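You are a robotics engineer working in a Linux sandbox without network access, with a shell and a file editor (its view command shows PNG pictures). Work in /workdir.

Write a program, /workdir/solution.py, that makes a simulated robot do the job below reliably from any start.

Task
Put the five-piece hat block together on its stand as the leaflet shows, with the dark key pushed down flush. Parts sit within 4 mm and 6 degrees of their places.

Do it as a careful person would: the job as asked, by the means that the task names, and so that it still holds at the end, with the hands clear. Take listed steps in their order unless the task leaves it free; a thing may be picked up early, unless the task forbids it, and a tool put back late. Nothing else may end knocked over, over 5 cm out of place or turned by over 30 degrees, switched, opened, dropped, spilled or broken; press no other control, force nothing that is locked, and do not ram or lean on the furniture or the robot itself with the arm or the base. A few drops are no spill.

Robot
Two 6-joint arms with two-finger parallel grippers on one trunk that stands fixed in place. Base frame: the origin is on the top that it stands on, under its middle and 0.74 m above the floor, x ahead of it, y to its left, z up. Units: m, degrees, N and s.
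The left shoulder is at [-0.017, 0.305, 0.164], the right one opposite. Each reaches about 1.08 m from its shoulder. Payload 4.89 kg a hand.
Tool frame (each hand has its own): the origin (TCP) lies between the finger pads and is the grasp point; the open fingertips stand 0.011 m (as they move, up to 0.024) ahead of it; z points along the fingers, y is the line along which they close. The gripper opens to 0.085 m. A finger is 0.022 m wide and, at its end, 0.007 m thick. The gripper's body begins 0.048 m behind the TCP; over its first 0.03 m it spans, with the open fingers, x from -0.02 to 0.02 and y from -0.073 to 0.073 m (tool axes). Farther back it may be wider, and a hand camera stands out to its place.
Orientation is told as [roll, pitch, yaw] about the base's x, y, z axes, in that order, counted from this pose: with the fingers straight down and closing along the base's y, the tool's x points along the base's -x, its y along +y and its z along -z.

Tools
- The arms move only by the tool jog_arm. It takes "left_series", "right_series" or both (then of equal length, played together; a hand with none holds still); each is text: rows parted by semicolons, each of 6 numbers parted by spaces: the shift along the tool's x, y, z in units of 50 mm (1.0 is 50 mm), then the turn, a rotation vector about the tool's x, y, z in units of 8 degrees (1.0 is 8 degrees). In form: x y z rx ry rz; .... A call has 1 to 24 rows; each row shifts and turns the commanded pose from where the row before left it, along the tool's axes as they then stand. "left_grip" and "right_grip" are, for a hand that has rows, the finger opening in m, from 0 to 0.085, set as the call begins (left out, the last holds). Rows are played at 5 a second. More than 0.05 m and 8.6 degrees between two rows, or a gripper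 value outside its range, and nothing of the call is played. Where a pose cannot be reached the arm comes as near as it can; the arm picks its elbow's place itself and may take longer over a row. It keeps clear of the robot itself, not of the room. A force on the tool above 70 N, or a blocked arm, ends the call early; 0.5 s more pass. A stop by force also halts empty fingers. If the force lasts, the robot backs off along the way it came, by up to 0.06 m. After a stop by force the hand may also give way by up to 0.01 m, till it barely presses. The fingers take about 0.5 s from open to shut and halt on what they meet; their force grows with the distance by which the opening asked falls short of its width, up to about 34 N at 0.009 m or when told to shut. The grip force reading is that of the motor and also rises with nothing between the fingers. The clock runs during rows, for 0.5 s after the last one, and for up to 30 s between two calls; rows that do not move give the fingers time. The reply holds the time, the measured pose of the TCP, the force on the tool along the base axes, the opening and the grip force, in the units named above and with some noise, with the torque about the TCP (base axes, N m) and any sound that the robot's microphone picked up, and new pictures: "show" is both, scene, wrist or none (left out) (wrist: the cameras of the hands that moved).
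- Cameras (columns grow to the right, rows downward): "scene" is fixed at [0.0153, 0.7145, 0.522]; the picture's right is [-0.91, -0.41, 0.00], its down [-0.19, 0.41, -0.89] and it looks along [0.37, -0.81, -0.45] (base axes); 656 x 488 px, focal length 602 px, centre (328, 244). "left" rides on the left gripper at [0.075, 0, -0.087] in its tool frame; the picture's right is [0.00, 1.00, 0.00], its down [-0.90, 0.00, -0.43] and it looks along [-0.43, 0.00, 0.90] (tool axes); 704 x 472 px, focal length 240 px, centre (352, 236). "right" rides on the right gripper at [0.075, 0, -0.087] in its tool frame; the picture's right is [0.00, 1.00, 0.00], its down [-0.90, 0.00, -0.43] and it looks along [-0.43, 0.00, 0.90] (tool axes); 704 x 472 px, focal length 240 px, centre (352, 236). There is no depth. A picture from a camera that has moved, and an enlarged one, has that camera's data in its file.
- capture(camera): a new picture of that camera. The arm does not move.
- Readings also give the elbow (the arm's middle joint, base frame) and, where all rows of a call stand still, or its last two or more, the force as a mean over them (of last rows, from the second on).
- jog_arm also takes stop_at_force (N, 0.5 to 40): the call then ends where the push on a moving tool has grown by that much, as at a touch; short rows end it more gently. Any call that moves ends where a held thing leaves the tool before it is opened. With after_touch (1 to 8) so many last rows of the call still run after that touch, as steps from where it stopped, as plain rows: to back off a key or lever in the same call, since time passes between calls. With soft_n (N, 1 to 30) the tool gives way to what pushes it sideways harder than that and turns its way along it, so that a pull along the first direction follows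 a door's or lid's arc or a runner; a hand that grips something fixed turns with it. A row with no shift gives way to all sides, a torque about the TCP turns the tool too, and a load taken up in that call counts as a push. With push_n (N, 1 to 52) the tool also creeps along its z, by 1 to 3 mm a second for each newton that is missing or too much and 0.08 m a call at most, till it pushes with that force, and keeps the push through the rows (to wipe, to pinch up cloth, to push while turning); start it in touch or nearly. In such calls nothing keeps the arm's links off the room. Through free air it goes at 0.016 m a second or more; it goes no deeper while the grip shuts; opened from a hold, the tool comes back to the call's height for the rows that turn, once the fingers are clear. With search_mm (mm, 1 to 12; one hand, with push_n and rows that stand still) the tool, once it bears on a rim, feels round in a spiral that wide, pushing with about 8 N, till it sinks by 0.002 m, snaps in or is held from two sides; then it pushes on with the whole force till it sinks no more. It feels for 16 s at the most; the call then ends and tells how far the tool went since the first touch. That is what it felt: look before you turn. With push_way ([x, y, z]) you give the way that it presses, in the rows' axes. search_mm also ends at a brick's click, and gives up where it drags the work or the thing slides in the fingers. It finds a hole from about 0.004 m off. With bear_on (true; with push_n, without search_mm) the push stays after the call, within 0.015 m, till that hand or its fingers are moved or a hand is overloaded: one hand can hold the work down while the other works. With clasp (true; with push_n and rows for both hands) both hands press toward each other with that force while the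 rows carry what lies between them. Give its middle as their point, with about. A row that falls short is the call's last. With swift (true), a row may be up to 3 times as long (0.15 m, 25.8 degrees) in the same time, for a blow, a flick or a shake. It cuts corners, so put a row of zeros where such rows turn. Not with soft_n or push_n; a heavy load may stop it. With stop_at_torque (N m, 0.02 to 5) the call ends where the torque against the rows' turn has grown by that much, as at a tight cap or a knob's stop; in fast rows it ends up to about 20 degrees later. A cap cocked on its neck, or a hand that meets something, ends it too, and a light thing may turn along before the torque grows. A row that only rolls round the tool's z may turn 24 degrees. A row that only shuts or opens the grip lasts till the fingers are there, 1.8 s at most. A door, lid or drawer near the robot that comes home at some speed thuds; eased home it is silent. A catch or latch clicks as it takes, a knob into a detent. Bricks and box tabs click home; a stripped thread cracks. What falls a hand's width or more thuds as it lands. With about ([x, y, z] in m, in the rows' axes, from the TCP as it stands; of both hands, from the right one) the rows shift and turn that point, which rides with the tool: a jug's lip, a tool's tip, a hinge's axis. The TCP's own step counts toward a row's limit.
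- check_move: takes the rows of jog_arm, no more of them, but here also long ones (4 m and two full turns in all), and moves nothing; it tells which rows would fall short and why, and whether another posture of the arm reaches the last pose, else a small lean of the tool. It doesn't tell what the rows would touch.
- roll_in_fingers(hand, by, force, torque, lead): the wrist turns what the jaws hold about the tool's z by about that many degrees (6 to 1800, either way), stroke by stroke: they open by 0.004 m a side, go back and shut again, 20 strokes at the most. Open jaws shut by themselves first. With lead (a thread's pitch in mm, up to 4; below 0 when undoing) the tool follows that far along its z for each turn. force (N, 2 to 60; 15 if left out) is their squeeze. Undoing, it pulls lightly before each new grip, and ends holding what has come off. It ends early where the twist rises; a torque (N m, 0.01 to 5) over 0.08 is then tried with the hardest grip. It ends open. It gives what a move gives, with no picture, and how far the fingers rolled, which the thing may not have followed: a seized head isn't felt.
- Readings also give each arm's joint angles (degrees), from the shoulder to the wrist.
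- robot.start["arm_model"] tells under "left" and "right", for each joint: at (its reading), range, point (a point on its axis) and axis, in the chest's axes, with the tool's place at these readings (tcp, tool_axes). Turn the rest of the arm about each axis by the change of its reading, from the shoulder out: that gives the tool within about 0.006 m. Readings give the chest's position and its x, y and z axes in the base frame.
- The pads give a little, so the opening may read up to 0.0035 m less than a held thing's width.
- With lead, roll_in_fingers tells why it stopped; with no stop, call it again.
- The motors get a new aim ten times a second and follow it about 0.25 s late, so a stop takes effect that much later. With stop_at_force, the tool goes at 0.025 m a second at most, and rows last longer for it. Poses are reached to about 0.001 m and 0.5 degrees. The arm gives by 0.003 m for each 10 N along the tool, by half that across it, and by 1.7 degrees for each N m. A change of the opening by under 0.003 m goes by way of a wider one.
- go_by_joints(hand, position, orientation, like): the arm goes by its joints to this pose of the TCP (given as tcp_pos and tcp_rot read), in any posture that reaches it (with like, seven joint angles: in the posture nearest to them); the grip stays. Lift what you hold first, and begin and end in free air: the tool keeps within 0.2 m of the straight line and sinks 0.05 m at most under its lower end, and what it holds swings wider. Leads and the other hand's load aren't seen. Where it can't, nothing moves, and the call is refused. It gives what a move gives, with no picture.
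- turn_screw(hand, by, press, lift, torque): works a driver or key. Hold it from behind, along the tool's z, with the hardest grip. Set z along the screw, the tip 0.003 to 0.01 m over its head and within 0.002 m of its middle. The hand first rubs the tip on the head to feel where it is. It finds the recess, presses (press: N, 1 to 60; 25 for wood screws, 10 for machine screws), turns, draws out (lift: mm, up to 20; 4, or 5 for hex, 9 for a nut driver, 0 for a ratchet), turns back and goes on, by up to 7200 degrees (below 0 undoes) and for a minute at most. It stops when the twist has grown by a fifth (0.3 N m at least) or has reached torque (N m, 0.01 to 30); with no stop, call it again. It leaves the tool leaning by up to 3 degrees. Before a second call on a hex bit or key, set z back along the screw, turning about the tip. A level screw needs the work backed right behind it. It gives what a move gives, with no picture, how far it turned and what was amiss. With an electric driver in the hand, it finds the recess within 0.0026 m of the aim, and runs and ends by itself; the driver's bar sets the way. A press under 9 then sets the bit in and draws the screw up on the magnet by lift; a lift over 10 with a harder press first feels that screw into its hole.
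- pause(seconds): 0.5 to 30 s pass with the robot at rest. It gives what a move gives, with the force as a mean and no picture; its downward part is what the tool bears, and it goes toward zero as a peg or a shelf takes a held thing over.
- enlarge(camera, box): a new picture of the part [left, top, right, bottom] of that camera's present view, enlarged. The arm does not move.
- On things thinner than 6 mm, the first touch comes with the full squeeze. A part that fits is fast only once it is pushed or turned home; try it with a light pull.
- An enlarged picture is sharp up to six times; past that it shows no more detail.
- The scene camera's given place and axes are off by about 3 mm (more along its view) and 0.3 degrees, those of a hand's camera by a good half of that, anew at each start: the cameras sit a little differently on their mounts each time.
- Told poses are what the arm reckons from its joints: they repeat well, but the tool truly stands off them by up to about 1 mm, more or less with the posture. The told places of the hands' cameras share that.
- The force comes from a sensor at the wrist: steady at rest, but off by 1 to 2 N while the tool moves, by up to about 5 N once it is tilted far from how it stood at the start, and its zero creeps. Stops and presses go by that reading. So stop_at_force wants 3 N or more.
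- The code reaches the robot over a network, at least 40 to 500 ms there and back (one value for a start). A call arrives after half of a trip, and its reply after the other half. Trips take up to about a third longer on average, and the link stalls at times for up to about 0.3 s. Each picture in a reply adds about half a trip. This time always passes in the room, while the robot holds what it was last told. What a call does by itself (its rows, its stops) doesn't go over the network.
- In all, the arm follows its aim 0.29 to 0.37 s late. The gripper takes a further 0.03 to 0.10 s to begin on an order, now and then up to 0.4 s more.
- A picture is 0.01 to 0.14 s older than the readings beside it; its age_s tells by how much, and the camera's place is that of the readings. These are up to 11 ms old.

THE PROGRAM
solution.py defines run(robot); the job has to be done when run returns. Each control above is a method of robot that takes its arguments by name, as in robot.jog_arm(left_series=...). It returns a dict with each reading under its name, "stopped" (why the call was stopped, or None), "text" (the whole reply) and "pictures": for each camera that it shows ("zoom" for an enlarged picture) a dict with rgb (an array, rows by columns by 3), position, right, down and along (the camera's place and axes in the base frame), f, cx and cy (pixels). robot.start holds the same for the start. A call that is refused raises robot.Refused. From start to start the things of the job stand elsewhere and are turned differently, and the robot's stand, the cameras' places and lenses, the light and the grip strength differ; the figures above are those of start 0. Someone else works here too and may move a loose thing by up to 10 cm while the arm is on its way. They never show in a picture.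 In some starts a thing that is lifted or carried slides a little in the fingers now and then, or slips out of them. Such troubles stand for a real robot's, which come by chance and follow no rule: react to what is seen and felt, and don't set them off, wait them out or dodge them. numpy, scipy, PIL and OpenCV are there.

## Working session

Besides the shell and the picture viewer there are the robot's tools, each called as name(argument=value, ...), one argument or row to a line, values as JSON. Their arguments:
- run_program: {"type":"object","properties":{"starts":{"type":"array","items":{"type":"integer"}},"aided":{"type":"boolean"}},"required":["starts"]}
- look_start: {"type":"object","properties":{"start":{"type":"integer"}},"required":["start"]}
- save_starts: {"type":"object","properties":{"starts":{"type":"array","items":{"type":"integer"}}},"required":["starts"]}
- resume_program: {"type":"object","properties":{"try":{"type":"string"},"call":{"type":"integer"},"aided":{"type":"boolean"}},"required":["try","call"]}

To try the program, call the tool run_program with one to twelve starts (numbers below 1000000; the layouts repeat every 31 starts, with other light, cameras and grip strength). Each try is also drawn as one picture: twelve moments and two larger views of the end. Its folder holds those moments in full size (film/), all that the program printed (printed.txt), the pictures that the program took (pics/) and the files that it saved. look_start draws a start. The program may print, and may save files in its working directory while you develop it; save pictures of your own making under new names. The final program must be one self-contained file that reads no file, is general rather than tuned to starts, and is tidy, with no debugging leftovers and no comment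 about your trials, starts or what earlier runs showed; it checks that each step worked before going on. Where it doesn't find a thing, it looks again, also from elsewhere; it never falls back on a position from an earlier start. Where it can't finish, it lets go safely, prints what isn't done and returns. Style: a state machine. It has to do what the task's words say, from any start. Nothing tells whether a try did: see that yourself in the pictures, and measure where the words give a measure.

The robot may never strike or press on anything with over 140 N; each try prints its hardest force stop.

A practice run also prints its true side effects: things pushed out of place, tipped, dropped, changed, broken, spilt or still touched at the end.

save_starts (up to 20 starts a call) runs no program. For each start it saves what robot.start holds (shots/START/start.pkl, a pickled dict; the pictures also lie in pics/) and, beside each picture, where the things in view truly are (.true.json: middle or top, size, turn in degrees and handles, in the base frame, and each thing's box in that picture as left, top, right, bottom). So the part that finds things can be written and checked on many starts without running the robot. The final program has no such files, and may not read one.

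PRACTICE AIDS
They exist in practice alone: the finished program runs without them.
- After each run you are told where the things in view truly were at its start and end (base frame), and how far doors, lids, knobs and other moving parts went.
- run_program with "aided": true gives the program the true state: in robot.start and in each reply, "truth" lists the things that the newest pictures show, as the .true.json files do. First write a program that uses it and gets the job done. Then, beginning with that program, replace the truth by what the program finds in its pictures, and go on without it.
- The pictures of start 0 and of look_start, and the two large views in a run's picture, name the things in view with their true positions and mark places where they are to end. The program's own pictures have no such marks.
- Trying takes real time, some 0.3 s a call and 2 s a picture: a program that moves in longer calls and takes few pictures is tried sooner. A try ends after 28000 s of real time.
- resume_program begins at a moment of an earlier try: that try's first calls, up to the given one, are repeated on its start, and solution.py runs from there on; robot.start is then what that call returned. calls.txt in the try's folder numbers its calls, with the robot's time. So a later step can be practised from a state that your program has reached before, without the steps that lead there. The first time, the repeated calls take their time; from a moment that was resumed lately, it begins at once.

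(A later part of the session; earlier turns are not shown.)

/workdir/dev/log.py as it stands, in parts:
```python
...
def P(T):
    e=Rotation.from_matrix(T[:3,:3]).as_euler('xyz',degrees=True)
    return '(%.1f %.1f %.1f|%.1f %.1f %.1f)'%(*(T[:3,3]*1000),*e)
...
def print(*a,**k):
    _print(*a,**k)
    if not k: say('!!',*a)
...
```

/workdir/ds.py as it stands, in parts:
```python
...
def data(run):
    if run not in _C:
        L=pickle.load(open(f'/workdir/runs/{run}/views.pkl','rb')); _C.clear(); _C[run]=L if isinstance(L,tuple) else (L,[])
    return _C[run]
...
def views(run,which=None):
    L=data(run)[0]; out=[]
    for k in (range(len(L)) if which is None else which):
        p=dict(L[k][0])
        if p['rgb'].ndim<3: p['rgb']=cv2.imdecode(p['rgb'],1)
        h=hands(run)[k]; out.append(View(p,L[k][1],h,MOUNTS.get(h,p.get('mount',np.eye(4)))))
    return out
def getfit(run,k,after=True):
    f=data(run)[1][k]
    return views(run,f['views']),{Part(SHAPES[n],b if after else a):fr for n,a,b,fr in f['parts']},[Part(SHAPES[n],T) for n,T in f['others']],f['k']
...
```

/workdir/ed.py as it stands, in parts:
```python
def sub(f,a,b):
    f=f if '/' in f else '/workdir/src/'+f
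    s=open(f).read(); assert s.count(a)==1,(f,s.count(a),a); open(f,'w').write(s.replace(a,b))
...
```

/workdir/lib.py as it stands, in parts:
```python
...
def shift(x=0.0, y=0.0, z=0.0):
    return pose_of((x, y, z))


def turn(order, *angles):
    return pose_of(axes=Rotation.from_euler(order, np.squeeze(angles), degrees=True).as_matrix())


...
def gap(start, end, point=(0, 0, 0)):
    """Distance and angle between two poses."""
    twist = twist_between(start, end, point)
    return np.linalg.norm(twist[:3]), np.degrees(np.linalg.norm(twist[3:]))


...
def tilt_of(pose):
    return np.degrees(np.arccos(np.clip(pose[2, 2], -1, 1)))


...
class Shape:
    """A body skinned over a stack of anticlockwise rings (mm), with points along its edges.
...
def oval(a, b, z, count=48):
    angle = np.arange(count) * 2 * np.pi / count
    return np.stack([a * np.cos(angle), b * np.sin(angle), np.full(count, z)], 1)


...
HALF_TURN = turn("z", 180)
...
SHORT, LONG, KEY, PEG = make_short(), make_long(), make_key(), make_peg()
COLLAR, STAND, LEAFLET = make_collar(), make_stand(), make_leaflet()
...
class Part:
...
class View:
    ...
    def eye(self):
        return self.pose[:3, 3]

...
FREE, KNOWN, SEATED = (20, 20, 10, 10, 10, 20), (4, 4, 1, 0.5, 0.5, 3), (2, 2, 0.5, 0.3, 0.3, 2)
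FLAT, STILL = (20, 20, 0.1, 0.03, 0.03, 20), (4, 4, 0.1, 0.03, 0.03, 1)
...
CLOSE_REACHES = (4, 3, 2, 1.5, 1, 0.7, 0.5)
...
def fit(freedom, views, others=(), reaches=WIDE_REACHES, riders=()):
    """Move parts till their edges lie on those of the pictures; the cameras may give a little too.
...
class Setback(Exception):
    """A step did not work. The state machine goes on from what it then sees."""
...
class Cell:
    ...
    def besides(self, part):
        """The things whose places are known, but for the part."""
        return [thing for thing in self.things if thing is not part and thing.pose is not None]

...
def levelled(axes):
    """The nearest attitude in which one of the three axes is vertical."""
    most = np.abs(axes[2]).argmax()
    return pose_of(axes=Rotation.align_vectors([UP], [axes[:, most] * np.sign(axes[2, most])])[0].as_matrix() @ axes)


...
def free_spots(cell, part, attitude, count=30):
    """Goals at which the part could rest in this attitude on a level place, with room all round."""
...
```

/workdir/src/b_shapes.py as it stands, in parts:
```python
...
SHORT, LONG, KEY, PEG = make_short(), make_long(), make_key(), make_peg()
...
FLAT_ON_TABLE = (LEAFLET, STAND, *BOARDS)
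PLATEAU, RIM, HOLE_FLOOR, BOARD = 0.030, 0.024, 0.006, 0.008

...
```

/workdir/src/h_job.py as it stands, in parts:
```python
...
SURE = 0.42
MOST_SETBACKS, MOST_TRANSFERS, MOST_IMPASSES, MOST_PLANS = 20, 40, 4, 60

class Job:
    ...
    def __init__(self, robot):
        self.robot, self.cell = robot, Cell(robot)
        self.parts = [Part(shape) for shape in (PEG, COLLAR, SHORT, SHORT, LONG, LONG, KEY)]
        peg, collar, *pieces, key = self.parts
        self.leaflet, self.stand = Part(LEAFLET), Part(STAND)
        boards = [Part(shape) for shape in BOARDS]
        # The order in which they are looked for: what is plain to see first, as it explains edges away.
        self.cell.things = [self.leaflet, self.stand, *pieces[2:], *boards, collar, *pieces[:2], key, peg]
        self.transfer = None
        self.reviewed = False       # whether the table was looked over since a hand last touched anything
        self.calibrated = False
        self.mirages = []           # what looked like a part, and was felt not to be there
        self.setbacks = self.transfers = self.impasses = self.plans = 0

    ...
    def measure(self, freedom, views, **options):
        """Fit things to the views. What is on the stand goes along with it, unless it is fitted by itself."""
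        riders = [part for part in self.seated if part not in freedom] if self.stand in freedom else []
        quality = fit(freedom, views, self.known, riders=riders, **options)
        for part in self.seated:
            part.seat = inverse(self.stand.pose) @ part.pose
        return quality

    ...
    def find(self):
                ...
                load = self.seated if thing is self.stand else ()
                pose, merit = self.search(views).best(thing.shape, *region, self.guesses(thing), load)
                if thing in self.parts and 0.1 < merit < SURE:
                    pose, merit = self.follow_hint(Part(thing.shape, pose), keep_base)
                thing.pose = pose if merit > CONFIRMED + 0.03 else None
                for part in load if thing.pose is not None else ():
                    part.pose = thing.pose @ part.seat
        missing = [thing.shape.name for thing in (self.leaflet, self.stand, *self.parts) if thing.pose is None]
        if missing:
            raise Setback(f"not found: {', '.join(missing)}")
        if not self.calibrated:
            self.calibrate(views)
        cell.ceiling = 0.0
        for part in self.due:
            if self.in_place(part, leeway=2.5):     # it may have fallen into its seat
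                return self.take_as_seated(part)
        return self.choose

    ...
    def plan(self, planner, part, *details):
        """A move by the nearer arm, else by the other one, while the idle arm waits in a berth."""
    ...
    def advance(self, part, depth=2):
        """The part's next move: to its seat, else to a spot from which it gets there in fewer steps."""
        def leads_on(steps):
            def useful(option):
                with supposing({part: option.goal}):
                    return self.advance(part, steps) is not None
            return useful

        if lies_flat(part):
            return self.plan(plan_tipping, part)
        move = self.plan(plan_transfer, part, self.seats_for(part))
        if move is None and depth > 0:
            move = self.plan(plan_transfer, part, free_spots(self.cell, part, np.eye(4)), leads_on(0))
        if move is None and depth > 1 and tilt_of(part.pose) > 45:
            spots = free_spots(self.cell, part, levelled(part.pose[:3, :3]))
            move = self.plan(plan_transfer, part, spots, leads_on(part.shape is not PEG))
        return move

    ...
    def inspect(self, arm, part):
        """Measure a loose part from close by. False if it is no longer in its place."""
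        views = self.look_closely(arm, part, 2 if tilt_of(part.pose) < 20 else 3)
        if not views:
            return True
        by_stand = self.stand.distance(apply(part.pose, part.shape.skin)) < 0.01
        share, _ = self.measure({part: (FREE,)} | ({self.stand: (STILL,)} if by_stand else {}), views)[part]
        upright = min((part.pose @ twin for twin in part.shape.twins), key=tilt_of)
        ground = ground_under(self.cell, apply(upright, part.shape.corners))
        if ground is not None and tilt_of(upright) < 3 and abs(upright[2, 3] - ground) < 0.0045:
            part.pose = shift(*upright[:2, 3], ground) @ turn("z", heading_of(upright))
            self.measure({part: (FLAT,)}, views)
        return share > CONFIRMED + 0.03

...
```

```bash
cd /workdir; sed -n 1,230p src/g_plan.py
```

```text
# ---------------------------------------------------------------------------------------------
# Choosing how to take a part and put it down
# ---------------------------------------------------------------------------------------------

def pinch(point, heading, thickness, cost, roll=0):
    """A place where the fingers may pinch a part: the frame between them and its thickness there (given in mm)."""
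    return pose_of(np.array(point) * MM) @ turn("zy", heading, roll) @ FINGERS_DOWN, thickness * MM, cost


BOTH_WAYS = (0, 180)
PINCHES = {
    PEG: [*(pinch((0, 0, z), heading, 16, cost) for z, cost in ((35, 0), (41, 1)) for heading in range(0, 360, 30)),
          *(pinch((0, 0, z), heading, 16, 0) for z in (30, 24, 18) for heading in range(0, 360, 90)),
          *(pinch((0, y, 24), 90 + way, 48, 9, roll) for y in (0, -5, 5) for way in BOTH_WAYS for roll in (90, -90))],
    COLLAR: [pinch((101 * cos, 87 * sin, z), np.degrees(np.arctan2(101 * sin, 87 * cos)) + 90 + way, 12,
                   cost + abs(cos) / 2)
             for cos, sin, _ in oval(1, 1, 0, 12) for way in BOTH_WAYS for z, cost in ((15, 0), (19, 3))],
    SHORT: [pinch(point, heading + way, thickness, cost) for way in BOTH_WAYS for point, heading, thickness, cost in (
        ((58, 0, 80), 0, 43, 0), ((59, 0, 62), 0, 43, 0.5), ((61.5, 0, 78), 90, 59, 3.5), ((62.5, 0, 56), 90, 61, 3))],
    LONG: [pinch((x, 50, z), way, 56, cost + abs(x) / 4)
           for way in BOTH_WAYS for x in (0, -16, 16) for z, cost in ((71, 0), (78, 1))],
    KEY: [pinch((0, 0, z), heading + way, thickness, cost + extra)
          for way in BOTH_WAYS for z, cost in ((84, 0), (58, 0.5))
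          for heading, thickness, extra in ((90, 63, 0), (0, 54, 3))],
}
LEANS = {PEG: (*range(-70, 71, 10), -90, 90), COLLAR: (0,), LONG: range(-40, 41, 10),
         SHORT: range(-110, 111, 10), KEY: range(-110, 111, 10)}

# The way into a seat, as offsets (mm) in the seat's frame: it begins in free air, the part is
# aimed at the second point, and it is lowered by touch from the last.
ENTRIES = {
    PEG: [(0, 0, 59), (0, 0, 32), (0, 0, 27)],
    COLLAR: [(0, 0, 50), (0, 0, 16), (0, 0, 9)],
    SHORT: [(-5, 0, 50), (-5, 0, 26), (-4, 0, 3), (0.3, 0, 3)],
    LONG: [(0, 25, 50), (0, 8, 26), (0, 0.4, 21)],
    KEY: [(0, 0, 140), (0, 0, 118), (0, 0, 113)],
}
SET_DOWN = (50, 16, 10)
TABLE_SIDE = 0.5                        # nothing is put farther out than this
LET_GO_ABOVE = {KEY: 0.04}              # the fingers cannot follow it all the way
DEEP_ENOUGH = {PEG: 0.012, KEY: 0.08}   # from this height above its seat it cannot go astray


@dataclass(eq=False)
class Transfer:
    """How one arm takes a part to a seat on the stand, or with no seat to a free spot."""
    arm: Arm
    part: Part
    twin: np.ndarray
    grasp: np.ndarray           # the part's pose in the tool frame
    thickness: float
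    goal: np.ndarray
    seat: np.ndarray
    cost: float
    opening: float = None
    hover: np.ndarray = None
    lifted: np.ndarray = None
    origin: np.ndarray = None
    berth: np.ndarray = None    # where the other arm waits
    given_up: int = 0           # how often a setback has sent the part back

    @property
    def pick(self):
        return self.part.pose @ self.twin @ inverse(self.grasp)

    def entry(self, grasp):
        """The tool's poses on the way in."""
        if self.seat is None:
            return [shift(z=height * MM) @ self.goal @ inverse(grasp) for height in SET_DOWN]
        return [self.goal @ pose_of(np.array(offset) * MM) @ inverse(grasp) for offset in ENTRIES[self.part.shape]]


def steepness(tools):
    """How far the fingers are from pointing straight down."""
    return np.degrees(np.arccos(-tools[..., 2, 2].clip(-1, 1)))


def transfers(arm, part, goals):
    """All ways to take the part to one of the goals (pose, seat), the easiest first."""
    shape, options = part.shape, []
    if shape is PEG:    # it is round: roll its frame so that the y axis is level
        part.pose = part.pose @ turn("z", np.degrees(np.arctan2(part.pose[2, 1], part.pose[2, 0])))
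    depths = (8, 3, 0) if shape is PEG and 20 < tilt_of(part.pose) < 160 else (8,)  # of the fingertips beyond the pinch
    grips = itertools.product(shape.twins, PINCHES[shape], LEANS[shape], depths)
    for twin, (frame, thickness, cost), lean, beyond in grips:
        grasp = inverse(frame @ turn("y", lean) @ shift(z=beyond * MM - fingertip(thickness)))
        pick = part.pose @ twin @ inverse(grasp)
        if steepness(pick) > 76 or abs(pick[2, 1]) > (0.35 if shape is PEG else 0.8):
            continue
        fit_for_seat = frame[2, 3] > 0.032 if shape is PEG else abs(lean) <= 30 and frame[2, 3] > shape.height - 0.045
        for goal, seat in goals:
            steep = max(steepness(pick), steepness(goal @ inverse(grasp)))
            if steep < 76 and (seat is None or fit_for_seat):
                effort = cost + steep / 10 + (8 - beyond) / 3 + abs(pick[2, 1]) * (8 if shape is PEG else 4)
                options.append(Transfer(arm, part, twin, grasp, thickness, goal, seat, effort))
    if not options:
        return []
    picks = arm.model.joints([option.pick for option in options])
    places = arm.model.joints([option.goal @ inverse(option.grasp) for option in options])
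    margin = np.min([picks - JOINT_LOW, JOINT_HIGH - picks, places - JOINT_LOW, JOINT_HIGH - places], (0, 2))
    for option, pick, place, spare in zip(options, picks, places, margin):
        option.cost += np.abs(pick - place).max() / 100 + np.abs(pick - arm.joints).max() / 400 + max(0, 15 - spare) / 8
        option.cost += 2 * arm.misses_near(option.pick)
    options = [option for option, spare in zip(options, margin) if spare > 2 and arm.misses_near(option.pick) < 2]
    return sorted(options, key=lambda option: option.cost)


def way_up(cell, arm, pose, part, grasp, width, slack):
    """The pose in free air to which the hand can draw a part that it has just gripped, or None."""
    loaded = {"width": width, "holding": (part, grasp)}
    skin = apply(pose @ grasp, part.shape.skin)
    beneath = [thing for thing in cell.besides(part) if thing.distance(skin) < 0.004]
    for way in LIFTS:
        lifted = cell.backed_off(arm, pose, way, (0.045, 0.08, 0.13, 0.17), slack=slack + 0.004, **loaded)
        start, resting_on = (pose, beneath) if way is UP else (shift(z=0.003) @ pose, ())
        if lifted is not None and cell.line_is_free(arm, start, lifted, slack=0, resting_on=resting_on, **loaded):
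            return lifted
    return None


def can_take(cell, option, slack):
    """Whether the hand gets to the part, round it and away with it; if so, notes how."""
    arm, part, pick = option.arm, option.part, option.pick
    near = min(slack, max(part.lowest, 0.0) / 2 + 0.0015) if part.shape in (PEG, COLLAR) else slack
    if not cell.is_free(arm, arm.model.joints(pick), slack=near, width=option.thickness, touching=[part]):
        return False
    for spare, slant in itertools.product((0.026, 0.014, 0.009), (0, -35, 35)):
        option.opening = min(WIDE_OPEN, option.thickness + spare)
        hand = carried_balls(pick, hand_balls(option.opening))[0]
        if part.distance(hand[:, :3], hand[:, 3]) < 0.0025:
            continue
        back, width = -(pick @ turn("y", slant))[:3, 2], option.opening
        hover = cell.backed_off(arm, pick, back, (0.07, 0.1, 0.14, 0.18), width=width, slack=slack + 0.004)
        if hover is not None and cell.line_is_free(arm, hover, pick, touching=[part], width=width, slack=near):
            option.hover, option.lifted = hover, way_up(cell, arm, pick, part, option.grasp, option.thickness, slack)
            return option.lifted is not None and cell.route(arm, arm.model.joints(hover)[0], width=width, slack=slack)
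    return False


def can_put(cell, option, grasp):
    """Whether the hand gets the part into its goal and can let go there."""
    arm, part, entry = option.arm, option.part, option.entry(grasp)
    last = option.goal @ inverse(grasp)
    if option.seat is not None:
        last = shift(z=LET_GO_ABOVE.get(part.shape, 0.003)) @ last
    elif arm.load:      # it never sits in the fingers quite as was planned
        last = shift(z=0.008) @ last
    fixed = [thing for thing in cell.things if thing.seat is not None or thing.shape in FLAT_ON_TABLE]
    how = {"slack": 0.001, "width": option.thickness + 0.012, "holding": (part, grasp)}
    return (cell.is_free(arm, arm.model.joints(entry[0]), slack=0.01, width=option.thickness, holding=(part, grasp))
            and cell.line_is_free(arm, entry[1], last, resting_on=fixed, **how)
            and cell.line_is_free(arm, entry[0], entry[1], resting_on=fixed, **how)
            and cell.line_is_free(arm, last, last @ shift(z=-0.07), resting_on=cell.things, **how))


def plan_transfer(cell, arm, part, goals, useful=lambda option: True):
    """The easiest transfer that is free from end to end and leads on, or None."""
    options, useless = transfers(arm, part, goals), set()
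    for slack in (0.008, 0.003):
        taken, failures = {}, 0
        for option in options:
            if id(option.grasp) not in taken:
                taken[id(option.grasp)] = option if can_take(cell, option, slack) else None
            first = taken[id(option.grasp)]
            if first is None or id(option.goal) in useless or not can_put(cell, option, option.grasp):
                continue
            option.opening, option.hover, option.lifted = first.opening, first.hover, first.lifted
            lifted, gate = arm.model.joints([option.lifted, option.entry(option.grasp)[0]])
            if cell.route(arm, gate, start=lifted, width=option.thickness, holding=(part, option.grasp), slack=slack):
                if useful(option):
                    return option
                useless.add(id(option.goal))
            failures += 1
            if failures == 10:
                break
    return None


# The stroke that stands a piece up, as (angle, depth in mm) for each row. The depth loads the arm
# like a spring. Past 30 degrees the piece skids on the table, and the hand has to follow briskly.
STROKE = [(0, 5), (0, 9), *((angle, 9) for angle in range(0, 31, 5)), (45, 14), (60, 19), (66, 20)]


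@dataclass(eq=False)
class Tipping:
    """How one arm stands up a long piece that lies or leans on its side, and is too wide to be gripped.

    The fingertips press on its upper side, close to its foot, and roll it over the edge below.
    Angles count from lying flat.
    """
    arm: Arm
    part: Part
    side: int                   # which way round the hand is
    lag: float                  # how far the hand leans toward the crown at first
    opening: float = 0.036
    hover: np.ndarray = None
    berth: np.ndarray = None

    @property
    def sense(self):
        """1 if the piece lies on its flat side, -1 if on its round one."""
        return np.sign(self.part.pose[2, 1])

    @property
    def risen(self):
        return 0 if lies_flat(self.part) else 90 - tilt_of(self.part.pose)

    @property
    def upright(self):
        skid = 0 if self.risen else 0.024
        return pose_of(skid * self.part.pose[:3, 2]) @ self.rolled(90)

    def rolled(self, angle):
        edge = shift(y=0.051 - 0.029 * self.sense)
        return self.part.pose @ edge @ turn("x", self.sense * (self.risen - angle)) @ inverse(edge)

    def tool(self, angle, depth=0.0):
        """The tool's pose when the piece has rolled so far, with the fingertips so deep in its side."""
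        angle = max(angle, self.risen)
        x, z = self.side * UP, np.array([0, -self.sense, 0])
        spot = shift(y=0.050 + (0.028 - depth) * self.sense, z=0.0095)
        corner = shift(x=0.011 * self.side, z=fingertip(self.opening))
        attitude = turn("x", self.sense * (self.lag + 0.58 * angle)) @ pose_of(axes=np.stack([x, np.cross(z, x), z], 1))
        return self.rolled(angle) @ spot @ attitude @ inverse(corner)

    def stroke(self, touch=0.0):
        return [self.tool(angle, touch + depth * MM) for angle, depth in STROKE if not 0 < angle < self.risen]
```

```bash
cd /workdir; nproc; ls runs/*/views.pkl | wc -l; cat > t51.py <<'E'
import sys,glob,time
from ds import *
from multiprocessing import Pool
def make_key2(r=8.5):
    def ring(z, inset, rib):
        a, b, c = 31.5 - inset, 21.5 - inset, 27 - inset
        half = [(a, -b), (a, b), (rib, b), (rib, c), (-rib, c), (-rib, b)]
        return [(side * x, side * y, z) for side in (1, -1) for x, y in half]
    rings = np.array([oval(r,r,0.1,12),oval(r,r,0,12),ring(0, 3, 6), ring(8, 0, 6), ring(109.3, 0, 6), ring(110, 0.6, 5.4)])
    return Shape("key", rings, [rings[2:, [0, 1, 6, 7]], rings[2:, [3, 4, 9, 10]]], twins=[HALF_TURN], hides_itself=True,
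                 rests=[turn("y", 90), turn("x", 90)])
K2=make_key2()
FL=shift(z=0.11)@turn('x',180)
def job(run):
    out=[]
    try: F=data(run)[1]
    except Exception as e: return out
    for k,f in enumerate(F):
        ps=f['parts']
        if ps and ps[0][0]=='key' and tuple(ps[0][3][0])==tuple(FREE) and len(ps)<=2 and 2<=len(f['views'])<=3:
            V,fr,oth,_=getfit(run,k)
            p=list(fr)[0]
            res=[]
            for sh in (KEY,K2):
                for T in (np.eye(4),FL):
                    t=Part(sh,p.pose@T); res.append(fit({t:(FREE,)},V,oth)[t][0])
            out.append((run,k,len(V),tilt_of(p.pose),res))
    return out
if __name__=='__main__':
    print(len(KEY.points),len(K2.points), (K2.points[:,2]<1e-3).sum(),(KEY.points[:,2]<1e-3).sum(), K2.first[K2.points[:,2]<2e-4][:,2].round(1), K2.second[K2.points[:,2]<2e-4][:,2].round(1))
    runs=[r.split('/')[1] for r in sorted(glob.glob('runs/0[34]*/views.pkl'))]
    with Pool(4) as P:
        for out in P.imap(job,runs[::-1]):
            for run,k,n,t,r in out: print(run,k,n,'tilt %3.0f'%t,'old %.2f %.2f d %+.2f   new %.2f %.2f d %+.2f'%(r[0],r[1],r[0]-r[1],r[2],r[3],r[2]-r[3]),flush=True)
E
OMP_NUM_THREADS=1 timeout 150 python3 t51.py > /tmp/t51.txt; head -8 /tmp/t51.txt; grep -c tilt /tmp/t51.txt; grep tilt /tmp/t51.txt | awk '$5>20 || /275/' | sort -k10 -g ; echo; grep tilt /tmp/t51.txt | awk '$5<=20 && !/275/' | sort -k10 -g | head -12
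```

```text
2
133
887 930 133 90 [ 0.   0.   0.   0.   0.   0.   0.   0.   0.   0.   0.   0.   0.   0.
  0.   0.   0.   0.   0.   0.   0.  -1.  -1.  -1.  -1.  -1.  -1.  -1.
 -1.  -1.  -1.  -1.  -1.  -1.  -1.  -1.  -1.  -1.  -1.  -1.  -1.  -1.
 -0.4 -0.4 -0.4 -0.4 -0.4 -0.4 -0.4 -0.4 -0.4 -0.4 -0.4 -0.4 -0.4 -0.4
 -0.4 -0.4 -0.4 -0.4 -0.4 -0.4 -0.4 -0.4 -0.4 -0.4 -0.  -0.  -0.4 -0.4
 -0.4 -0.4 -0.4  0.   0.  -0.4 -0.4 -0.4 -0.4 -0.4 -0.4 -0.4 -0.4 -0.4
 -0.4 -0.4 -0.4 -0.4 -0.4 -0.4 -0.4 -0.4 -0.4 -0.4 -0.4 -0.4 -0.4 -0.4
 -0.4 -0.4 -0.4 -0.4 -0.4 -0.4 -0.4 -0.4 -0.4 -0.4  0.   0.  -0.4 -0.4
108
040_start275 124 2 tilt   1 old 0.49 0.75 d -0.26   new 0.48 0.75 d -0.27
040_start275 163 2 tilt   1 old 0.44 0.70 d -0.26   new 0.44 0.70 d -0.26
040_start275 150 2 tilt   0 old 0.51 0.74 d -0.22   new 0.51 0.74 d -0.24
040_start275 137 2 tilt   0 old 0.50 0.71 d -0.21   new 0.48 0.71 d -0.23
039_start244 58 3 tilt  92 old 0.62 0.77 d -0.15   new 0.61 0.77 d -0.16
040_start275 111 3 tilt  91 old 0.62 0.76 d -0.14   new 0.61 0.77 d -0.16
040_start259 82 3 tilt  90 old 0.73 0.66 d +0.07   new 0.74 0.65 d +0.09
034_start168 69 3 tilt  90 old 0.74 0.66 d +0.08   new 0.75 0.65 d +0.10
035_start183 82 3 tilt  90 old 0.82 0.73 d +0.09   new 0.82 0.71 d +0.11
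039_start230 59 3 tilt  90 old 0.72 0.63 d +0.09   new 0.72 0.62 d +0.10
040_start259 70 3 tilt  90 old 0.74 0.65 d +0.09   new 0.74 0.63 d +0.11
034_start168 73 3 tilt  90 old 0.75 0.65 d +0.10   new 0.75 0.66 d +0.10
034_start168 77 3 tilt  90 old 0.78 0.68 d +0.10   new 0.77 0.66 d +0.11
034_start169 55 3 tilt  90 old 0.75 0.66 d +0.10   new 0.76 0.65 d +0.11
035_start183 96 3 tilt  90 old 0.79 0.69 d +0.10   new 0.80 0.68 d +0.11
040_start259 74 3 tilt  90 old 0.75 0.65 d +0.10   new 0.75 0.64 d +0.11
040_start259 87 3 tilt  90 old 0.75 0.65 d +0.10   new 0.76 0.66 d +0.10
038_start200 71 3 tilt  90 old 0.71 0.60 d +0.11   new 0.71 0.58 d +0.13
039_start213 81 3 tilt  90 old 0.79 0.68 d +0.11   new 0.79 0.68 d +0.10
039_start219 61 3 tilt  90 old 0.78 0.67 d +0.11   new 0.78 0.64 d +0.13
040_start259 56 3 tilt  90 old 0.72 0.62 d +0.11   new 0.73 0.62 d +0.12
040_start259 78 3 tilt  90 old 0.74 0.64 d +0.11   new 0.75 0.63 d +0.12
034_start157 51 3 tilt  90 old 0.78 0.66 d +0.12   new 0.77 0.64 d +0.14
034_start162 57 3 tilt  90 old 0.73 0.60 d +0.12   new 0.73 0.59 d +0.14
035_start174 70 3 tilt  90 old 0.80 0.68 d +0.12   new 0.81 0.66 d +0.14
035_start183 86 3 tilt  90 old 0.81 0.69 d +0.12   new 0.81 0.69 d +0.12
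038_start205 60 3 tilt  90 old 0.75 0.63 d +0.12   new 0.75 0.61 d +0.14
040_start259 66 3 tilt  90 old 0.76 0.64 d +0.12   new 0.76 0.63 d +0.12
040_start262 52 3 tilt  90 old 0.71 0.59 d +0.12   new 0.71 0.60 d +0.11
033_start151 59 3 tilt  90 old 0.75 0.63 d +0.13   new 0.76 0.62 d +0.14
033_start151 64 3 tilt  90 old 0.85 0.72 d +0.13   new 0.85 0.70 d +0.14
035_start174 74 3 tilt  90 old 0.79 0.66 d +0.13   new 0.79 0.65 d +0.14
040_start259 62 3 tilt  90 old 0.75 0.62 d +0.13   new 0.75 0.62 d +0.13
039_start224 58 3 tilt  90 old 0.84 0.70 d +0.14   new 0.83 0.69 d +0.14
039_start213 86 3 tilt  90 old 0.81 0.66 d +0.15   new 0.81 0.66 d +0.15
034_start157 54 3 tilt  90 old 0.67 0.50 d +0.17   new 0.68 0.51 d +0.18
039_start244 63 3 tilt  90 old 0.83 0.66 d +0.17   new 0.82 0.64 d +0.18

040_start259 51 2 tilt  10 old 0.66 0.58 d +0.08   new 0.63 0.52 d +0.11
039_start213 91 2 tilt   0 old 0.74 0.63 d +0.11   new 0.73 0.57 d +0.16
038_start201 54 2 tilt   0 old 0.77 0.63 d +0.14   new 0.77 0.57 d +0.21
033_start134 45 2 tilt   0 old 0.78 0.60 d +0.17   new 0.78 0.53 d +0.25
040_start256 50 2 tilt   0 old 0.77 0.60 d +0.17   new 0.76 0.52 d +0.23
035_start175 57 2 tilt   0 old 0.74 0.56 d +0.18   new 0.75 0.50 d +0.25
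035_start185 65 2 tilt   0 old 0.73 0.55 d +0.18   new 0.73 0.50 d +0.23
038_start214 57 2 tilt   0 old 0.72 0.54 d +0.18   new 0.73 0.49 d +0.24
039_start244 67 2 tilt   0 old 0.72 0.54 d +0.18   new 0.70 0.46 d +0.24
033_start150 51 2 tilt   0 old 0.70 0.51 d +0.19   new 0.70 0.46 d +0.24
034_start157 59 2 tilt   0 old 0.78 0.59 d +0.19   new 0.78 0.52 d +0.26
034_start166 61 2 tilt  10 old 0.75 0.56 d +0.19   new 0.75 0.50 d +0.24
```

```bash
cd /workdir; grep -n "def levelled" -A14 src/*.py; grep -n "def free_spots" -A32 src/g_plan.py; sed -n 290,301p src/h_job.py; sed -n '199,324p' /tmp/l275.txt | grep -v '^ plan' | cut -c1-170
```

```text
src/g_plan.py:413:def levelled(axes):
src/g_plan.py-414-    """The nearest attitude in which one of the three axes is vertical."""
src/g_plan.py-415-    most = np.abs(axes[2]).argmax()
src/g_plan.py-416-    return pose_of(axes=Rotation.align_vectors([UP], [axes[:, most] * np.sign(axes[2, most])])[0].as_matrix() @ axes)
src/g_plan.py-417-
src/g_plan.py-418-
src/g_plan.py-419-def ground_under(cell, points):
src/g_plan.py-420-    """The height of the level place that lies under all the points, or None if a board's edge is there."""
src/g_plan.py-421-    boards = [thing for thing in cell.besides(None) if thing.shape in BOARDS]
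src/g_plan.py-422-    outside = [(np.abs(apply(inverse(board.pose), points)[:, :2]) - board.shape.corners[:, :2].max(0)).max(1)
src/g_plan.py-423-               for board in boards]
src/g_plan.py-424-    if any(edge.max() > -0.006 and edge.min() < 0.008 for edge in outside):
src/g_plan.py-425-        return None
src/g_plan.py-426-    return BOARD * any(edge.max() < 0 for edge in outside)
src/g_plan.py-427-
429:def free_spots(cell, part, attitude, count=30):
430-    """Goals at which the part could rest in this attitude on a level place, with room all round."""
431-    rest = attitude @ pose_of(-part.shape.centre)
432-    rest = shift(z=-apply(rest, part.shape.corners)[:, 2].min()) @ rest
433-    spots = []
434-    for x, y, heading in cell.random.uniform((0.12, -0.47, 0), (0.62, 0.47, 360), (900, 3)):
435-        pose = shift(x, y) @ turn("z", heading) @ rest
436-        corners = apply(pose, part.shape.corners)
437-        if np.abs(corners[:, 1]).max() > TABLE_SIDE or from_shoulders(corners).min() < 0.225:
438-            continue
439-        ground = ground_under(cell, corners[corners[:, 2] < BOARD + 0.002])
440-        if ground is None:
441-            continue
442-        pose = shift(z=ground) @ pose
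443-        skin = apply(pose, part.shape.skin)
444-        sockets = [COLLAR_BOARD.solids[-1].distance(apply(inverse(thing.pose), skin)).min()
445-                   for thing in cell.besides(part) if thing.shape is COLLAR_BOARD]
446-        room = room_round(cell, part, skin)
447-        if min([room, *sockets]) > 0.02:
448-            spots.append((np.linalg.norm(apply(pose, part.shape.centre) - part.centre) / 10 - room, pose))
449-    spots.sort(key=lambda spot: spot[0] + cell.random.uniform(0, 0.04))
450-    return [(pose, None) for _, pose in spots[:count]]
451-
452-
453-@contextmanager
454-def supposing(poses):
455-    """For the time being, think of the parts as being at these poses, or as gone."""
456-    real = {part: (part.pose, part.seat) for part in poses}
457-    for part, pose in poses.items():
458-        part.pose, part.seat = pose, None
459-    try:
460-        yield
461-    finally:

    def choose(self):
        """Plan the next transfer for the leaflet's next part, and look closely at what is to be taken."""
        due = self.due
        if not due or self.transfers >= MOST_TRANSFERS:
            return self.finish
        ways = (lambda part: self.advance(part, 0), self.advance, lambda part: self.make_room(part, self.advance),
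                self.dislodge, lambda part: self.make_room(part, self.dislodge))
        for way, part in itertools.product(ways, due):
            self.plans = 0
            self.transfer = way(part)
            if self.transfer:
== check real 887s cpu 56s
 play right 3 {} grip 0.085 -> None tcp [261.8 50.9 194.7] miss [-0.1 0. -0.1] F [-0.2 0.3 -0.1] w 0.085
 fit#34 [44, 45]
 stand q0.55/4.81 (319.6 58.5 0.2|-0.0 0.1 7.8) d [ 1.6 -0.5 -0. ] [-0. 0. -0.1]
 fit#35 [44, 45]
 stand q0.72/1.98 (319.8 58.2 0.2|-0.0 0.1 7.3) d [ 0.1 -0.3 0. ] [ 0. 0. -0.5]
 peg q0.51/0.16 (319.3 58.0 5.8|0.0 0.3 68.0) d [-0. -0.3 0. ] [ 0. -0. 0.3]
 collar q0.33/1.89 (320.9 57.4 24.3|-0.7 1.1 5.9) d [0.4 0.1 0.2] [-0.5 0.5 -0.9]
 short q0.79/0.68 (318.9 58.5 29.5|-0.0 -0.3 -172.2) d [ 0.2 -0.1 -0.5] [-0.1 0.1 -0. ]
 confirm#36 [] sta0.65/7.0 lon0.49/2.3 pie0.49/3.0 col0.32/8.2 sho0.66/5.8 sho0.65/6.0 key0.44/8.9 peg0.37/3.2
 at call 261
== choose real 919s cpu 57s
== prepare real 923s cpu 61s
 fit#37 [47, 48, 49]
 short q0.90/1.35 (147.2 -188.3 21.5|-89.9 -0.0 55.7) d [ 0.6 -0.1 -1.2] [ 0.7 -1.3 0.3]
 confirm#38 [] sta0.56/2.4 lon0.58/2.9 lon0.63/7.4 pie0.53/5.5 col0.48/2.6 sho0.84/6.7 key0.69/12.3
== approach real 950s cpu 62s
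 play right 3 {} grip 0.085 -> None tcp [187.5 -98.8 145.1] miss [0. 0. 0.] F [ 0.8 1.6 -0.3] w 0.085
 fit#39 [51]
 short q0.85/0.45 (147.1 -187.9 22.0|-90.1 0.1 55.7) d [-0. 0.4 0.2] [-0.2 -0.1 -0. ]
 at call 283
== take real 959s cpu 62s
 play right 12 {saf: 6} -> None tcp [ 136. -104.4 33. ] miss [-0.1 0.3 0.3] F [0. 0.5 0.8] w 0.085
 play right 1 {} grip 0.065 -> None tcp [ 136. -104.5 33.1] miss [0. 0.1 0.9] F [-0.1 0.9 -0.1] w 0.0651
 play right 3 {} grip 0.000 -> None tcp [ 135.8 -105. 33.3] miss [-0.2 -0.5 0.2] F [1.1 1.4 2.2] w 0.0605
== carry real 971s cpu 62s
 at call 294
== put real 991s cpu 62s
 fit#40 [52]
 short q0.81/0.29 (546.6 -363.0 72.0|-90.0 -0.1 16.8) d [0. 0. 0.7] [ 0. -0.2 -0.1]
 play right 6 {saf: 6} -> None tcp [ 589.5 -291.5 48.7] miss [-0.2 0.1 0.4] F [-0.7 0.5 -1.2] w 0.0605
 fit#41 [53]
 short q0.82/0.29 (546.8 -363.4 37.5|-90.0 -0.3 17.3) d [ 0. 0. -0.1] [ 0. -0.2 0. ]
 play right 1 {saf: 8} -> None tcp [ 589.4 -291.5 48.3] miss [-0.3 0.1 -0.1] F [-0.2 0.1 -0.9] w 0.0605
 play right 2 {saf: 8} -> None tcp [ 590.3 -291.5 42.7] miss [0.6 0.1 0.3] F [ 0.1 0.8 -0.7] w 0.0605
 play right 10 {saf: 6, 'soft_n': 4} -> TOUCH@8 tcp [ 589.5 -292.1 33.2] miss [-0.4 -0.5 9. ] F [-0.3 0.4 1. ] w 0.0605
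== release real 1018s cpu 63s
 play right 3 {} grip 0.072 -> None tcp [ 589.5 -292.1 33.2] miss [0. 0. 0.] F [-0.3 0.6 0.3] w 0.0731
 at call 310
== choose real 1022s cpu 63s
== prepare real 1023s cpu 64s
 fit#42 [54, 55, 56]
 short q0.90/1.21 (546.1 -364.6 21.4|-89.9 0.2 16.8) d [-0.2 -0.8 -0.1] [0.1 0.2 0.1]
 confirm#43 [] sta0.60/2.3 lon0.54/8.0 lon0.48/5.4 pie0.53/4.4 col0.31/4.1 sho0.82/6.6 sho0.65/6.0 peg0.27/3.2
== approach real 1052s cpu 65s
 play right 3 {} grip 0.085 -> None tcp [ 604.6 -308. 114.6] miss [ 0. 0. -0.1] F [ 2. -1.4 1.8] w 0.085
 fit#44 [58]
 short q0.84/0.39 (546.1 -363.5 21.5|-90.0 0.2 16.6) d [0.3 0.9 0.1] [-0. -0.1 -0.2]
 at call 332
== take real 1069s cpu 65s
 play right 12 {saf: 6} -> None tcp [ 588.2 -287. 30.5] miss [-0.3 -0.3 -0.3] F [ 0.2 2. -0.7] w 0.085
 play right 1 {} grip 0.065 -> None tcp [ 589.3 -287.9 30.9] miss [ 0.2 -0.1 0.1] F [-0.3 2.5 -0.7] w 0.0651
 play right 3 {} grip 0.000 -> None tcp [ 589.3 -287.7 31.1] miss [0. 0.2 0.2] F [ 0. 1.7 -0.3] w 0.0605
== carry real 1083s cpu 65s
 at call 343
== put real 1096s cpu 65s
 fit#45 [59]
 short q0.83/0.29 (484.6 -431.2 50.4|-0.2 -0.0 17.1) d [ 0.2 -0.3 -0. ] [-0. 0.1 -0.1]
 play right 6 {saf: 6} -> None tcp [ 547.8 -421. 76.2] miss [ 0.3 -0. -0.1] F [ 1.8 -2.4 0.2] w 0.0605
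 fit#46 [60]
 short q0.84/0.29 (485.3 -431.7 16.0|-0.2 -0.1 17.7) d [ 0.1 -0.2 0.1] [ 0. -0. 0.]
 play right 1 {saf: 8} -> None tcp [ 547.7 -421. 76. ] miss [ 0.3 -0.3 -0.2] F [ 2. -2.3 -0.8] w 0.0605
 play right 2 {saf: 8} -> None tcp [ 547.7 -420.8 70.5] miss [ 0.3 -0.1 0.3] F [ 1.9 -2.3 -0.2] w 0.0605
 play right 9 {saf: 6, 'soft_n': 4} -> TOUCH@7 tcp [ 547.4 -421. 60.8] miss [ 0.4 -0.2 8.3] F [ 2.5 -2.6 2.2] w 0.0605
== release real 1128s cpu 66s
 play right 3 {} grip 0.072 -> None tcp [ 547.4 -421. 60.8] miss [0. 0. 0.] F [ 1.9 -2.5 1. ] w 0.0728
 at call 359
== choose real 1133s cpu 66s
== prepare real 1133s cpu 66s
 fit#47 [61, 62]
 short q0.84/0.60 (484.4 -430.4 -0.3|-0.1 -0.1 17.2) d [-0.4 0.6 -0.2] [-0.2 -0.2 -0. ]
 fit#48 [61, 62]
 short q0.84/0.60 (484.2 -430.4 -0.0|-0.0 -0.0 17.2) d [-0.2 -0. -0. ] [-0. -0. -0.]
 confirm#49 [] sho0.79/4.2
== approach real 1159s cpu 67s
 play right 3 {} grip 0.069 -> None tcp [ 515.5 -471.1 149.2] miss [0. 0. 0.] F [-1.1 1.4 -0.4] w 0.0696
 fit#50 [64]
 short q0.80/0.25 (483.8 -430.5 0.2|-0.1 -0.0 17.2) d [-0.4 0. 0.2] [-0. -0. 0.]
 at call 376
== take real 1170s cpu 67s
 play right 12 {saf: 6} -> None tcp [ 539.4 -412.5 94. ] miss [ 0.2 0.7 -0.5] F [-0.1 0.7 0.7] w 0.0696
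 play right 1 {} grip 0.047 -> None tcp [ 538.5 -413.8 94.6] miss [-0.6 -0.9 0.2] F [0.2 0.7 0.6] w 0.0469
 play right 3 {} grip 0.000 -> None tcp [ 539.1 -413.1 94.8] miss [0.6 0.7 0.2] F [0.3 1.1 0.3] w 0.043
== carry real 1180s cpu 67s
 at call 387
```

```bash
cd /workdir; cp -r src src_040; cat ed.py; python3 - <<'E'
from ed import *
sub('src/b_shapes.py','''PLATEAU, RIM,''','''END_FOR_END = shift(z=KEY.height) @ turn("x", 180)      # the key turned so that its socket is at the top
PLATEAU, RIM,''')
sub('src/h_job.py','''        share, _ = self.measure({part: (FREE,)} | ({self.stand: (STILL,)} if by_stand else {}), views)[part]
''','''        share, _ = self.measure({part: (FREE,)} | ({self.stand: (STILL,)} if by_stand else {}), views)[part]
        if part.shape is KEY:   # only its chamfer tells the ends apart, and that shows only from close by
            other_way = Part(KEY, part.pose @ END_FOR_END)
            other_share, _ = fit({other_way: (FREE,)}, views, self.cell.besides(part))[other_way]
            if other_share > share + 0.02:
                part.pose, share = other_way.pose, other_share
''')
sub('src/h_job.py','''            spots = free_spots(self.cell, part, levelled(part.pose[:3, :3]))
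            move = self.plan(plan_transfer, part, spots, leads_on(part.shape is not PEG))
''','''            on_its_head = part.shape is KEY and tilt_of(part.pose) > 135
            spots = free_spots(self.cell, part, turn("y", 90) if on_its_head else levelled(part.pose[:3, :3]))
            move = self.plan(plan_transfer, part, spots, leads_on(part.shape is not PEG))
''')
sub('src/h_job.py','''MOST_SETBACKS, MOST_TRANSFERS, MOST_IMPASSES, MOST_PLANS = 20, 40, 4, 60''','''MOST_SETBACKS, MOST_TRANSFERS, MOST_IMPASSES, MOST_PLANS, MOST_VAIN_SEARCHES = 20, 40, 4, 60, 3''')
sub('src/h_job.py','''self.impasses = self.plans = 0''','''self.impasses = self.plans = self.vain_searches = 0''')
sub('src/h_job.py','''        if missing:
            raise Setback(f"not found: {', '.join(missing)}")
''','''        if missing:
            print(f"Not found: {', '.join(missing)}.")
            self.vain_searches += 1
            return self.review if self.vain_searches < MOST_VAIN_SEARCHES else self.finish
        self.vain_searches = 0
''')
E
cat t20.py; awk 'length>120 {print FILENAME": "FNR}' src/*.py; sed -n '149,198p' /tmp/l275.txt | grep -v '^ plan' | cut -c1-170
```

```text
def sub(f,a,b):
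    f=f if '/' in f else '/workdir/src/'+f
    s=open(f).read(); assert s.count(a)==1,(f,s.count(a),a); open(f,'w').write(s.replace(a,b))
def between(f,a,b,new):
    """replace from the start of a up to the start of b (b None: the end)"""
    f=f if '/' in f else '/workdir/src/'+f
    s=open(f).read(); assert s.count(a)==1,(f,s.count(a),a); i=s.index(a); j=len(s) if b is None else s.index(b,i+1)
    open(f,'w').write(s[:i]+new+s[j:])
# offline state machine with measurement noise
from t2 import *
import t2
def noisy(p,rng,mm,deg):
    tw=np.r_[rng.normal(size=3)*mm*MM,np.radians(rng.normal(size=3)*deg*(.5,.5,1))]
    if p.shape in FLAT_ON_TABLE: tw[2:5]=0; tw[5]*=.4
    return nudged(p.pose,tw,p.centre)
def one(s,seed):
    rng=np.random.default_rng(seed*100+s); T=scene(s); true={}
    for p in T:
        t=p.pose; p.pose=noisy(p,rng,1.6,1.0); true[p.pose.tobytes()]=t
    def fit(freedom,*a,**k):
        for p in freedom:
            if freedom[p][0] is FREE:
                c=[t for t in true.values() if p.like(Part(p.shape,t),0.012,180) and gap(t,p.pose,p.shape.centre)[0]<0.012]
                if c and p.shape is not PEG: p.pose=c[0]
                p.pose=noisy(p,rng,0.9,0.4)
        return {p:(0.8,1.0) for p in freedom}
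    lib.fit=fit
    init=Cell.__init__
    def ini(self,robot): init(self,robot); self.random=np.random.default_rng(seed)
    Cell.__init__=ini
    print('seed',seed,end=' '); trial(s,T); Cell.__init__=init
if __name__=='__main__':
    for seed in eval(sys.argv[1]):
        for s in eval(sys.argv[2]): one(s,seed)
src/g_plan.py: 338
== release real 705s cpu 53s
 play left 3 {} grip 0.025 -> None tcp [378.8 -7.7 59.5] miss [0. 0. 0.] F [-0.2 -0.8 0.2] w 0.0252
== check real 711s cpu 53s
 play left 3 {} grip 0.085 -> None tcp [374.7 -8.4 129.3] miss [ 0. -0.1 -0.1] F [-0.1 -0.7 -0.5] w 0.085
 fit#25 [35, 36]
 stand q0.54/4.85 (319.2 60.2 0.2|-0.0 0.1 7.2) d [0.7 1.2 0. ] [-0. 0. -0.3]
 fit#26 [35, 36]
 stand q0.72/2.24 (318.5 60.7 0.2|-0.0 0.1 7.3) d [-0.7 0.5 0. ] [0. 0. 0.1]
 peg q0.60/0.16 (318.1 60.4 5.8|0.0 0.3 67.2) d [-0.5 0.3 -0.1] [ 0. -0. 0.]
 collar q0.43/2.36 (319.4 59.6 24.2|-0.3 0.5 6.3) d [ 0.4 -0. -0. ] [-1. -0.4 -1.1]
 confirm#27 [] sta0.73/7.2 pie0.65/2.4 col0.72/4.1 col0.39/10.5 sho0.74/7.5 key0.77/7.2 peg0.52/3.3
 at call 201
== choose real 742s cpu 54s
== prepare real 743s cpu 54s
 fit#28 [38, 39]
 short q0.87/0.56 (332.7 -291.9 9.0|0.0 0.3 54.1) d [ 0.3 -0.7 0.2] [-0.7 0.3 0.1]
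 fit#29 [38, 39]
 short q0.87/0.56 (332.7 -291.4 8.0|-0.0 0.0 54.1) d [-0.1 0.4 0. ] [-0. 0. 0.]
 confirm#30 [] lon0.75/2.4 lon0.57/3.6 pie0.79/3.5 sho0.78/5.7 key0.46/5.3
== approach real 781s cpu 55s
 play right 3 {} grip 0.069 -> None tcp [ 456.7 -277.8 101.2] miss [0. 0. 0.] F [ 1.7 -1.3 1.5] w 0.0693
 fit#31 [41]
 short q0.85/0.23 (333.2 -291.6 8.5|-0.0 0.3 54.2) d [0.7 0. 0.2] [-0.2 0.2 0.1]
 at call 218
== take real 796s cpu 55s
 play right 12 {saf: 6} -> None tcp [ 367.3 -244.4 102.5] miss [-0.1 -0.2 -0. ] F [-0.1 0.2 0.9] w 0.0693
 play right 1 {} grip 0.047 -> None tcp [ 367.2 -244.6 102.7] miss [0.1 0. 0.1] F [-0.7 0.1 0.1] w 0.0473
 play right 3 {} grip 0.000 -> None tcp [ 367.1 -244.5 102.7] miss [-0.1 0.1 0. ] F [-0.3 -0.1 0.2] w 0.043
== carry real 815s cpu 55s
 at call 229
== put real 843s cpu 56s
 fit#32 [42]
 short q0.73/0.18 (323.4 61.3 80.7|-0.3 -0.1 -172.9) d [-0.5 -0. 0.1] [-0.1 0.1 -0. ]
 stand q0.53/1.65 (318.0 59.3 0.2|-0.0 0.1 7.9) d [-0.5 -1.4 -0. ] [-0. -0. 0.6]
 play right 5 {saf: 6} -> None tcp [266.6 51.8 151.2] miss [-0.1 -0.2 0.5] F [-0.4 0.4 -0.1] w 0.043
 fit#33 [43]
 short q0.72/0.18 (323.4 59.8 56.5|0.2 0.2 -172.0) d [-0.3 0. -0.1] [-0. 0. -0.1]
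 stand q0.52/1.61 (318.1 59.0 0.2|-0.0 0.1 7.9) d [ 0. -0.3 0. ] [-0. -0. -0.]
 play right 1 {saf: 8} -> None tcp [266.8 52.1 150.3] miss [-0.2 0.4 -0.5] F [0.1 0.7 0.1] w 0.043
 play right 6 {saf: 8} -> None tcp [265.7 50.7 128.2] miss [-0.2 -0.9 0.4] F [ 0. 0.5 -0.6] w 0.043
 play right 2 {saf: 8} -> None tcp [261.6 50.5 128.2] miss [-0.1 -0.5 0.4] F [ 0.4 0.3 -1.2] w 0.043
 play right 6 {saf: 6, 'soft_n': 4} -> TOUCH@5 tcp [261.2 51. 124.8] miss [-0.1 -0.1 8. ] F [0.1 0.5 1.1] w 0.043
== release real 883s cpu 56s
 play right 3 {} grip 0.055 -> None tcp [261.2 51. 124.8] miss [0. 0. 0.] F [0.3 0.1 0.2] w 0.0553
```

```bash
cd /workdir; sed -n 334,341p src/g_plan.py; cat t2.py; python3 build.py lib; cat > t52.py <<'E'
import sys,glob,time
from ds import *
from multiprocessing import Pool
def job(run):
    out=[]
    try: F=data(run)[1]
    except Exception as e: return out
    for k,f in enumerate(F):
        ps=f['parts']
        if len(ps)==3 and ps[0][0]=='stand' and ps[2][0]=='collar' and tuple(ps[2][3][0])==tuple(SEATED):
            V,fr,oth,_=getfit(run,k)
            P=list(fr); c=P[2]; st=P[0]
            t=Part(COLLAR,c.pose); a=fit({t:(SEATED,)},V,P[:2],CLOSE_REACHES[-2:])[t][0]
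            t=Part(COLLAR,c.pose); b=fit({t:(FREE,)},V,P[:2])[t][0]
            g=min((gap(t.pose@tw,st.pose@shift(z=RIM),COLLAR.centre) for tw in COLLAR.twins),key=lambda x:x[1])
            out.append((run,k,len(V),a,b,g[0]*1000,g[1]))
    return out
if __name__=='__main__':
    runs=[r.split('/')[1] for r in sorted(glob.glob('runs/0[34]*/views.pkl'))]
    with Pool(2) as P:
        for out in P.imap(job,runs[::-1]):
            for o in out: print('%s %d %d seated %.2f free %.2f  mm %.1f deg %.1f'%o,flush=True)
E
OMP_NUM_THREADS=1 timeout 120 python3 t52.py > /tmp/t52.txt; wc -l /tmp/t52.txt; sort -k5 -g /tmp/t52.txt | head -12; echo; sort -k11 -g /tmp/t52.txt | tail -6
```

```text
def shove_by(cell, arm, part, twist, lean, swivel):
    """A shove of the part that the hand has room for, or None.

    lean: how far the hand trails behind its fingertips; swivel: 0 for fingers side by side, 90 for one behind the other.
    """
    way, distance = unit(twist[:3]), np.linalg.norm(twist[:3])
    heights = (0.005,) if part.shape is PEG else (0.016, 0.034, 0.054)
# runs the whole state machine offline: true poses, kinematic robot, seeing stubbed out
import sys,time,os
os.environ['OMP_NUM_THREADS']='1'; os.environ['OPENBLAS_NUM_THREADS']='1'
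from ds import *
import fake,lib
FIX=json.load(open('/workdir/fix.json'))
def scene(s):
    T=truth_parts(s)
    for name,c,e in FIX.get(str(s),[]):
        m=[p for p in T if p.shape.name==name]; p=min(m,key=lambda p:np.linalg.norm(p.centre*1000-c)) if m else None
        if p is None or np.linalg.norm(p.centre*1000-c)>30: p=Part(SHAPES[name]); T.append(p)
        else: c=p.centre*1000
        R=turn('xyz',*e); p.pose=pose_of(np.array(c)/1000-apply(R,p.shape.centre))@R
    for p in T:
        if p.shape in (SHORT,LONG,KEY,PEG) and p.lowest<0: p.pose=shift(z=-p.lowest)@p.pose
    return T
class V:
    def __init__(s,arm): s.eye=(arm.pose@CAMERA)[:3,3]
    def shows(s,p): return np.ones(len(p),bool)
def stub(m):
    m.fit=lambda freedom,*a,**k:{p:(0.8,1.0) for p in freedom}
    m.Cell.picture=lambda self,arm,around=None:V(arm)
    m.slid_pose=lambda part,*a:part.pose
stub(lib)
def trial(s,T=None):
    robot=fake.Fake(s); job=Job(robot); job.calibrated=True; cell=job.cell; T=T or scene(s); robot.job=job; out=[]
    for th in cell.things:
        m=[p for p in T if p.shape is th.shape]
        if m: th.pose=m[0].pose; T.remove(m[0])
    if job.leaflet.pose is None: job.leaflet.pose=shift(0.6,0.06)
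    job.parts=[p for p in job.parts if p.pose is not None]; cell.things=[p for p in cell.things if p.pose is not None]
    cell.keep_above(0.28)
    take=job.take
    def t():
        tr=job.transfer; out.append('%s:%s%s%.0f'%(tr.part.shape.name[:3],tr.arm.hand[0],'' if tr.seat is not None else '*' if tilt_of(tr.goal)<5 else '~',tr.cost)); return take()
    tip=job.tip_up
    def tp():
        tr=job.transfer; out.append('tip:%s'%tr.arm.hand[0]); tr.arm.play([tr.tool(0,-.03),*tr.stroke()]); tr.arm.line(tr.arm.pose@shift(z=-.09)); tr.part.pose=tr.upright; return job.choose
    job.tip_up=tp
    def sh():
        tr=job.transfer; out.append('shove'); tr.part.pose=pose_of(tr.way*tr.distance)@tr.part.pose; return job.choose
    job.shove=sh
    def dr():
        tr=job.transfer; out.append('drag'); tr.part.pose=nudged(tr.part.pose,tr.twist,tr.part.centre); return job.choose
    job.drag=dr
    job.take=t; lib.print=lambda *a:out.append('['+' '.join(map(str,a))[:60]+']') if 'together' not in a[0] else None
    t0=time.time(); job.run(); print(s,' '.join(out),'%.0fs %d calls'%(time.time()-t0,robot.calls),flush=True); return job
if __name__=='__main__':
    for s in map(int,sys.argv[1:]) if sys.argv[1:] else range(31): trial(s)
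73 /tmp/t52.txt
033_start149 13 2 seated 0.29 free 0.55  mm 2.1 deg 0.3
033_start151 14 2 seated 0.34 free 0.66  mm 1.5 deg 0.2
038_start200 17 2 seated 0.35 free 0.59  mm 1.5 deg 1.2
033_start145 13 2 seated 0.36 free 0.66  mm 2.4 deg 1.0
033_start142 14 2 seated 0.38 free 0.66  mm 1.0 deg 0.5
033_start147 14 2 seated 0.39 free 0.63  mm 2.0 deg 0.4
040_start275 26 2 seated 0.39 free 0.43  mm 2.0 deg 1.7
038_start208 22 2 seated 0.41 free 0.65  mm 1.9 deg 1.1
039_start213 22 2 seated 0.42 free 0.63  mm 2.2 deg 1.4
038_start201 15 2 seated 0.44 free 0.67  mm 1.0 deg 1.5
033_start128 12 2 seated 0.46 free 0.62  mm 1.9 deg 0.5
033_start150 17 2 seated 0.47 free 0.64  mm 1.4 deg 1.5

035_start171 22 2 seated 0.54 free 0.62  mm 1.3 deg 2.1
034_start157 15 2 seated 0.58 free 0.65  mm 1.5 deg 2.3
035_start177 19 2 seated 0.53 free 0.58  mm 0.9 deg 2.6
034_start167 16 2 seated 0.59 free 0.64  mm 4.3 deg 2.7
033_start142 20 2 seated 0.52 free 0.56  mm 1.6 deg 3.6
035_start172 19 2 seated 0.65 free 0.66  mm 2.4 deg 5.5
```

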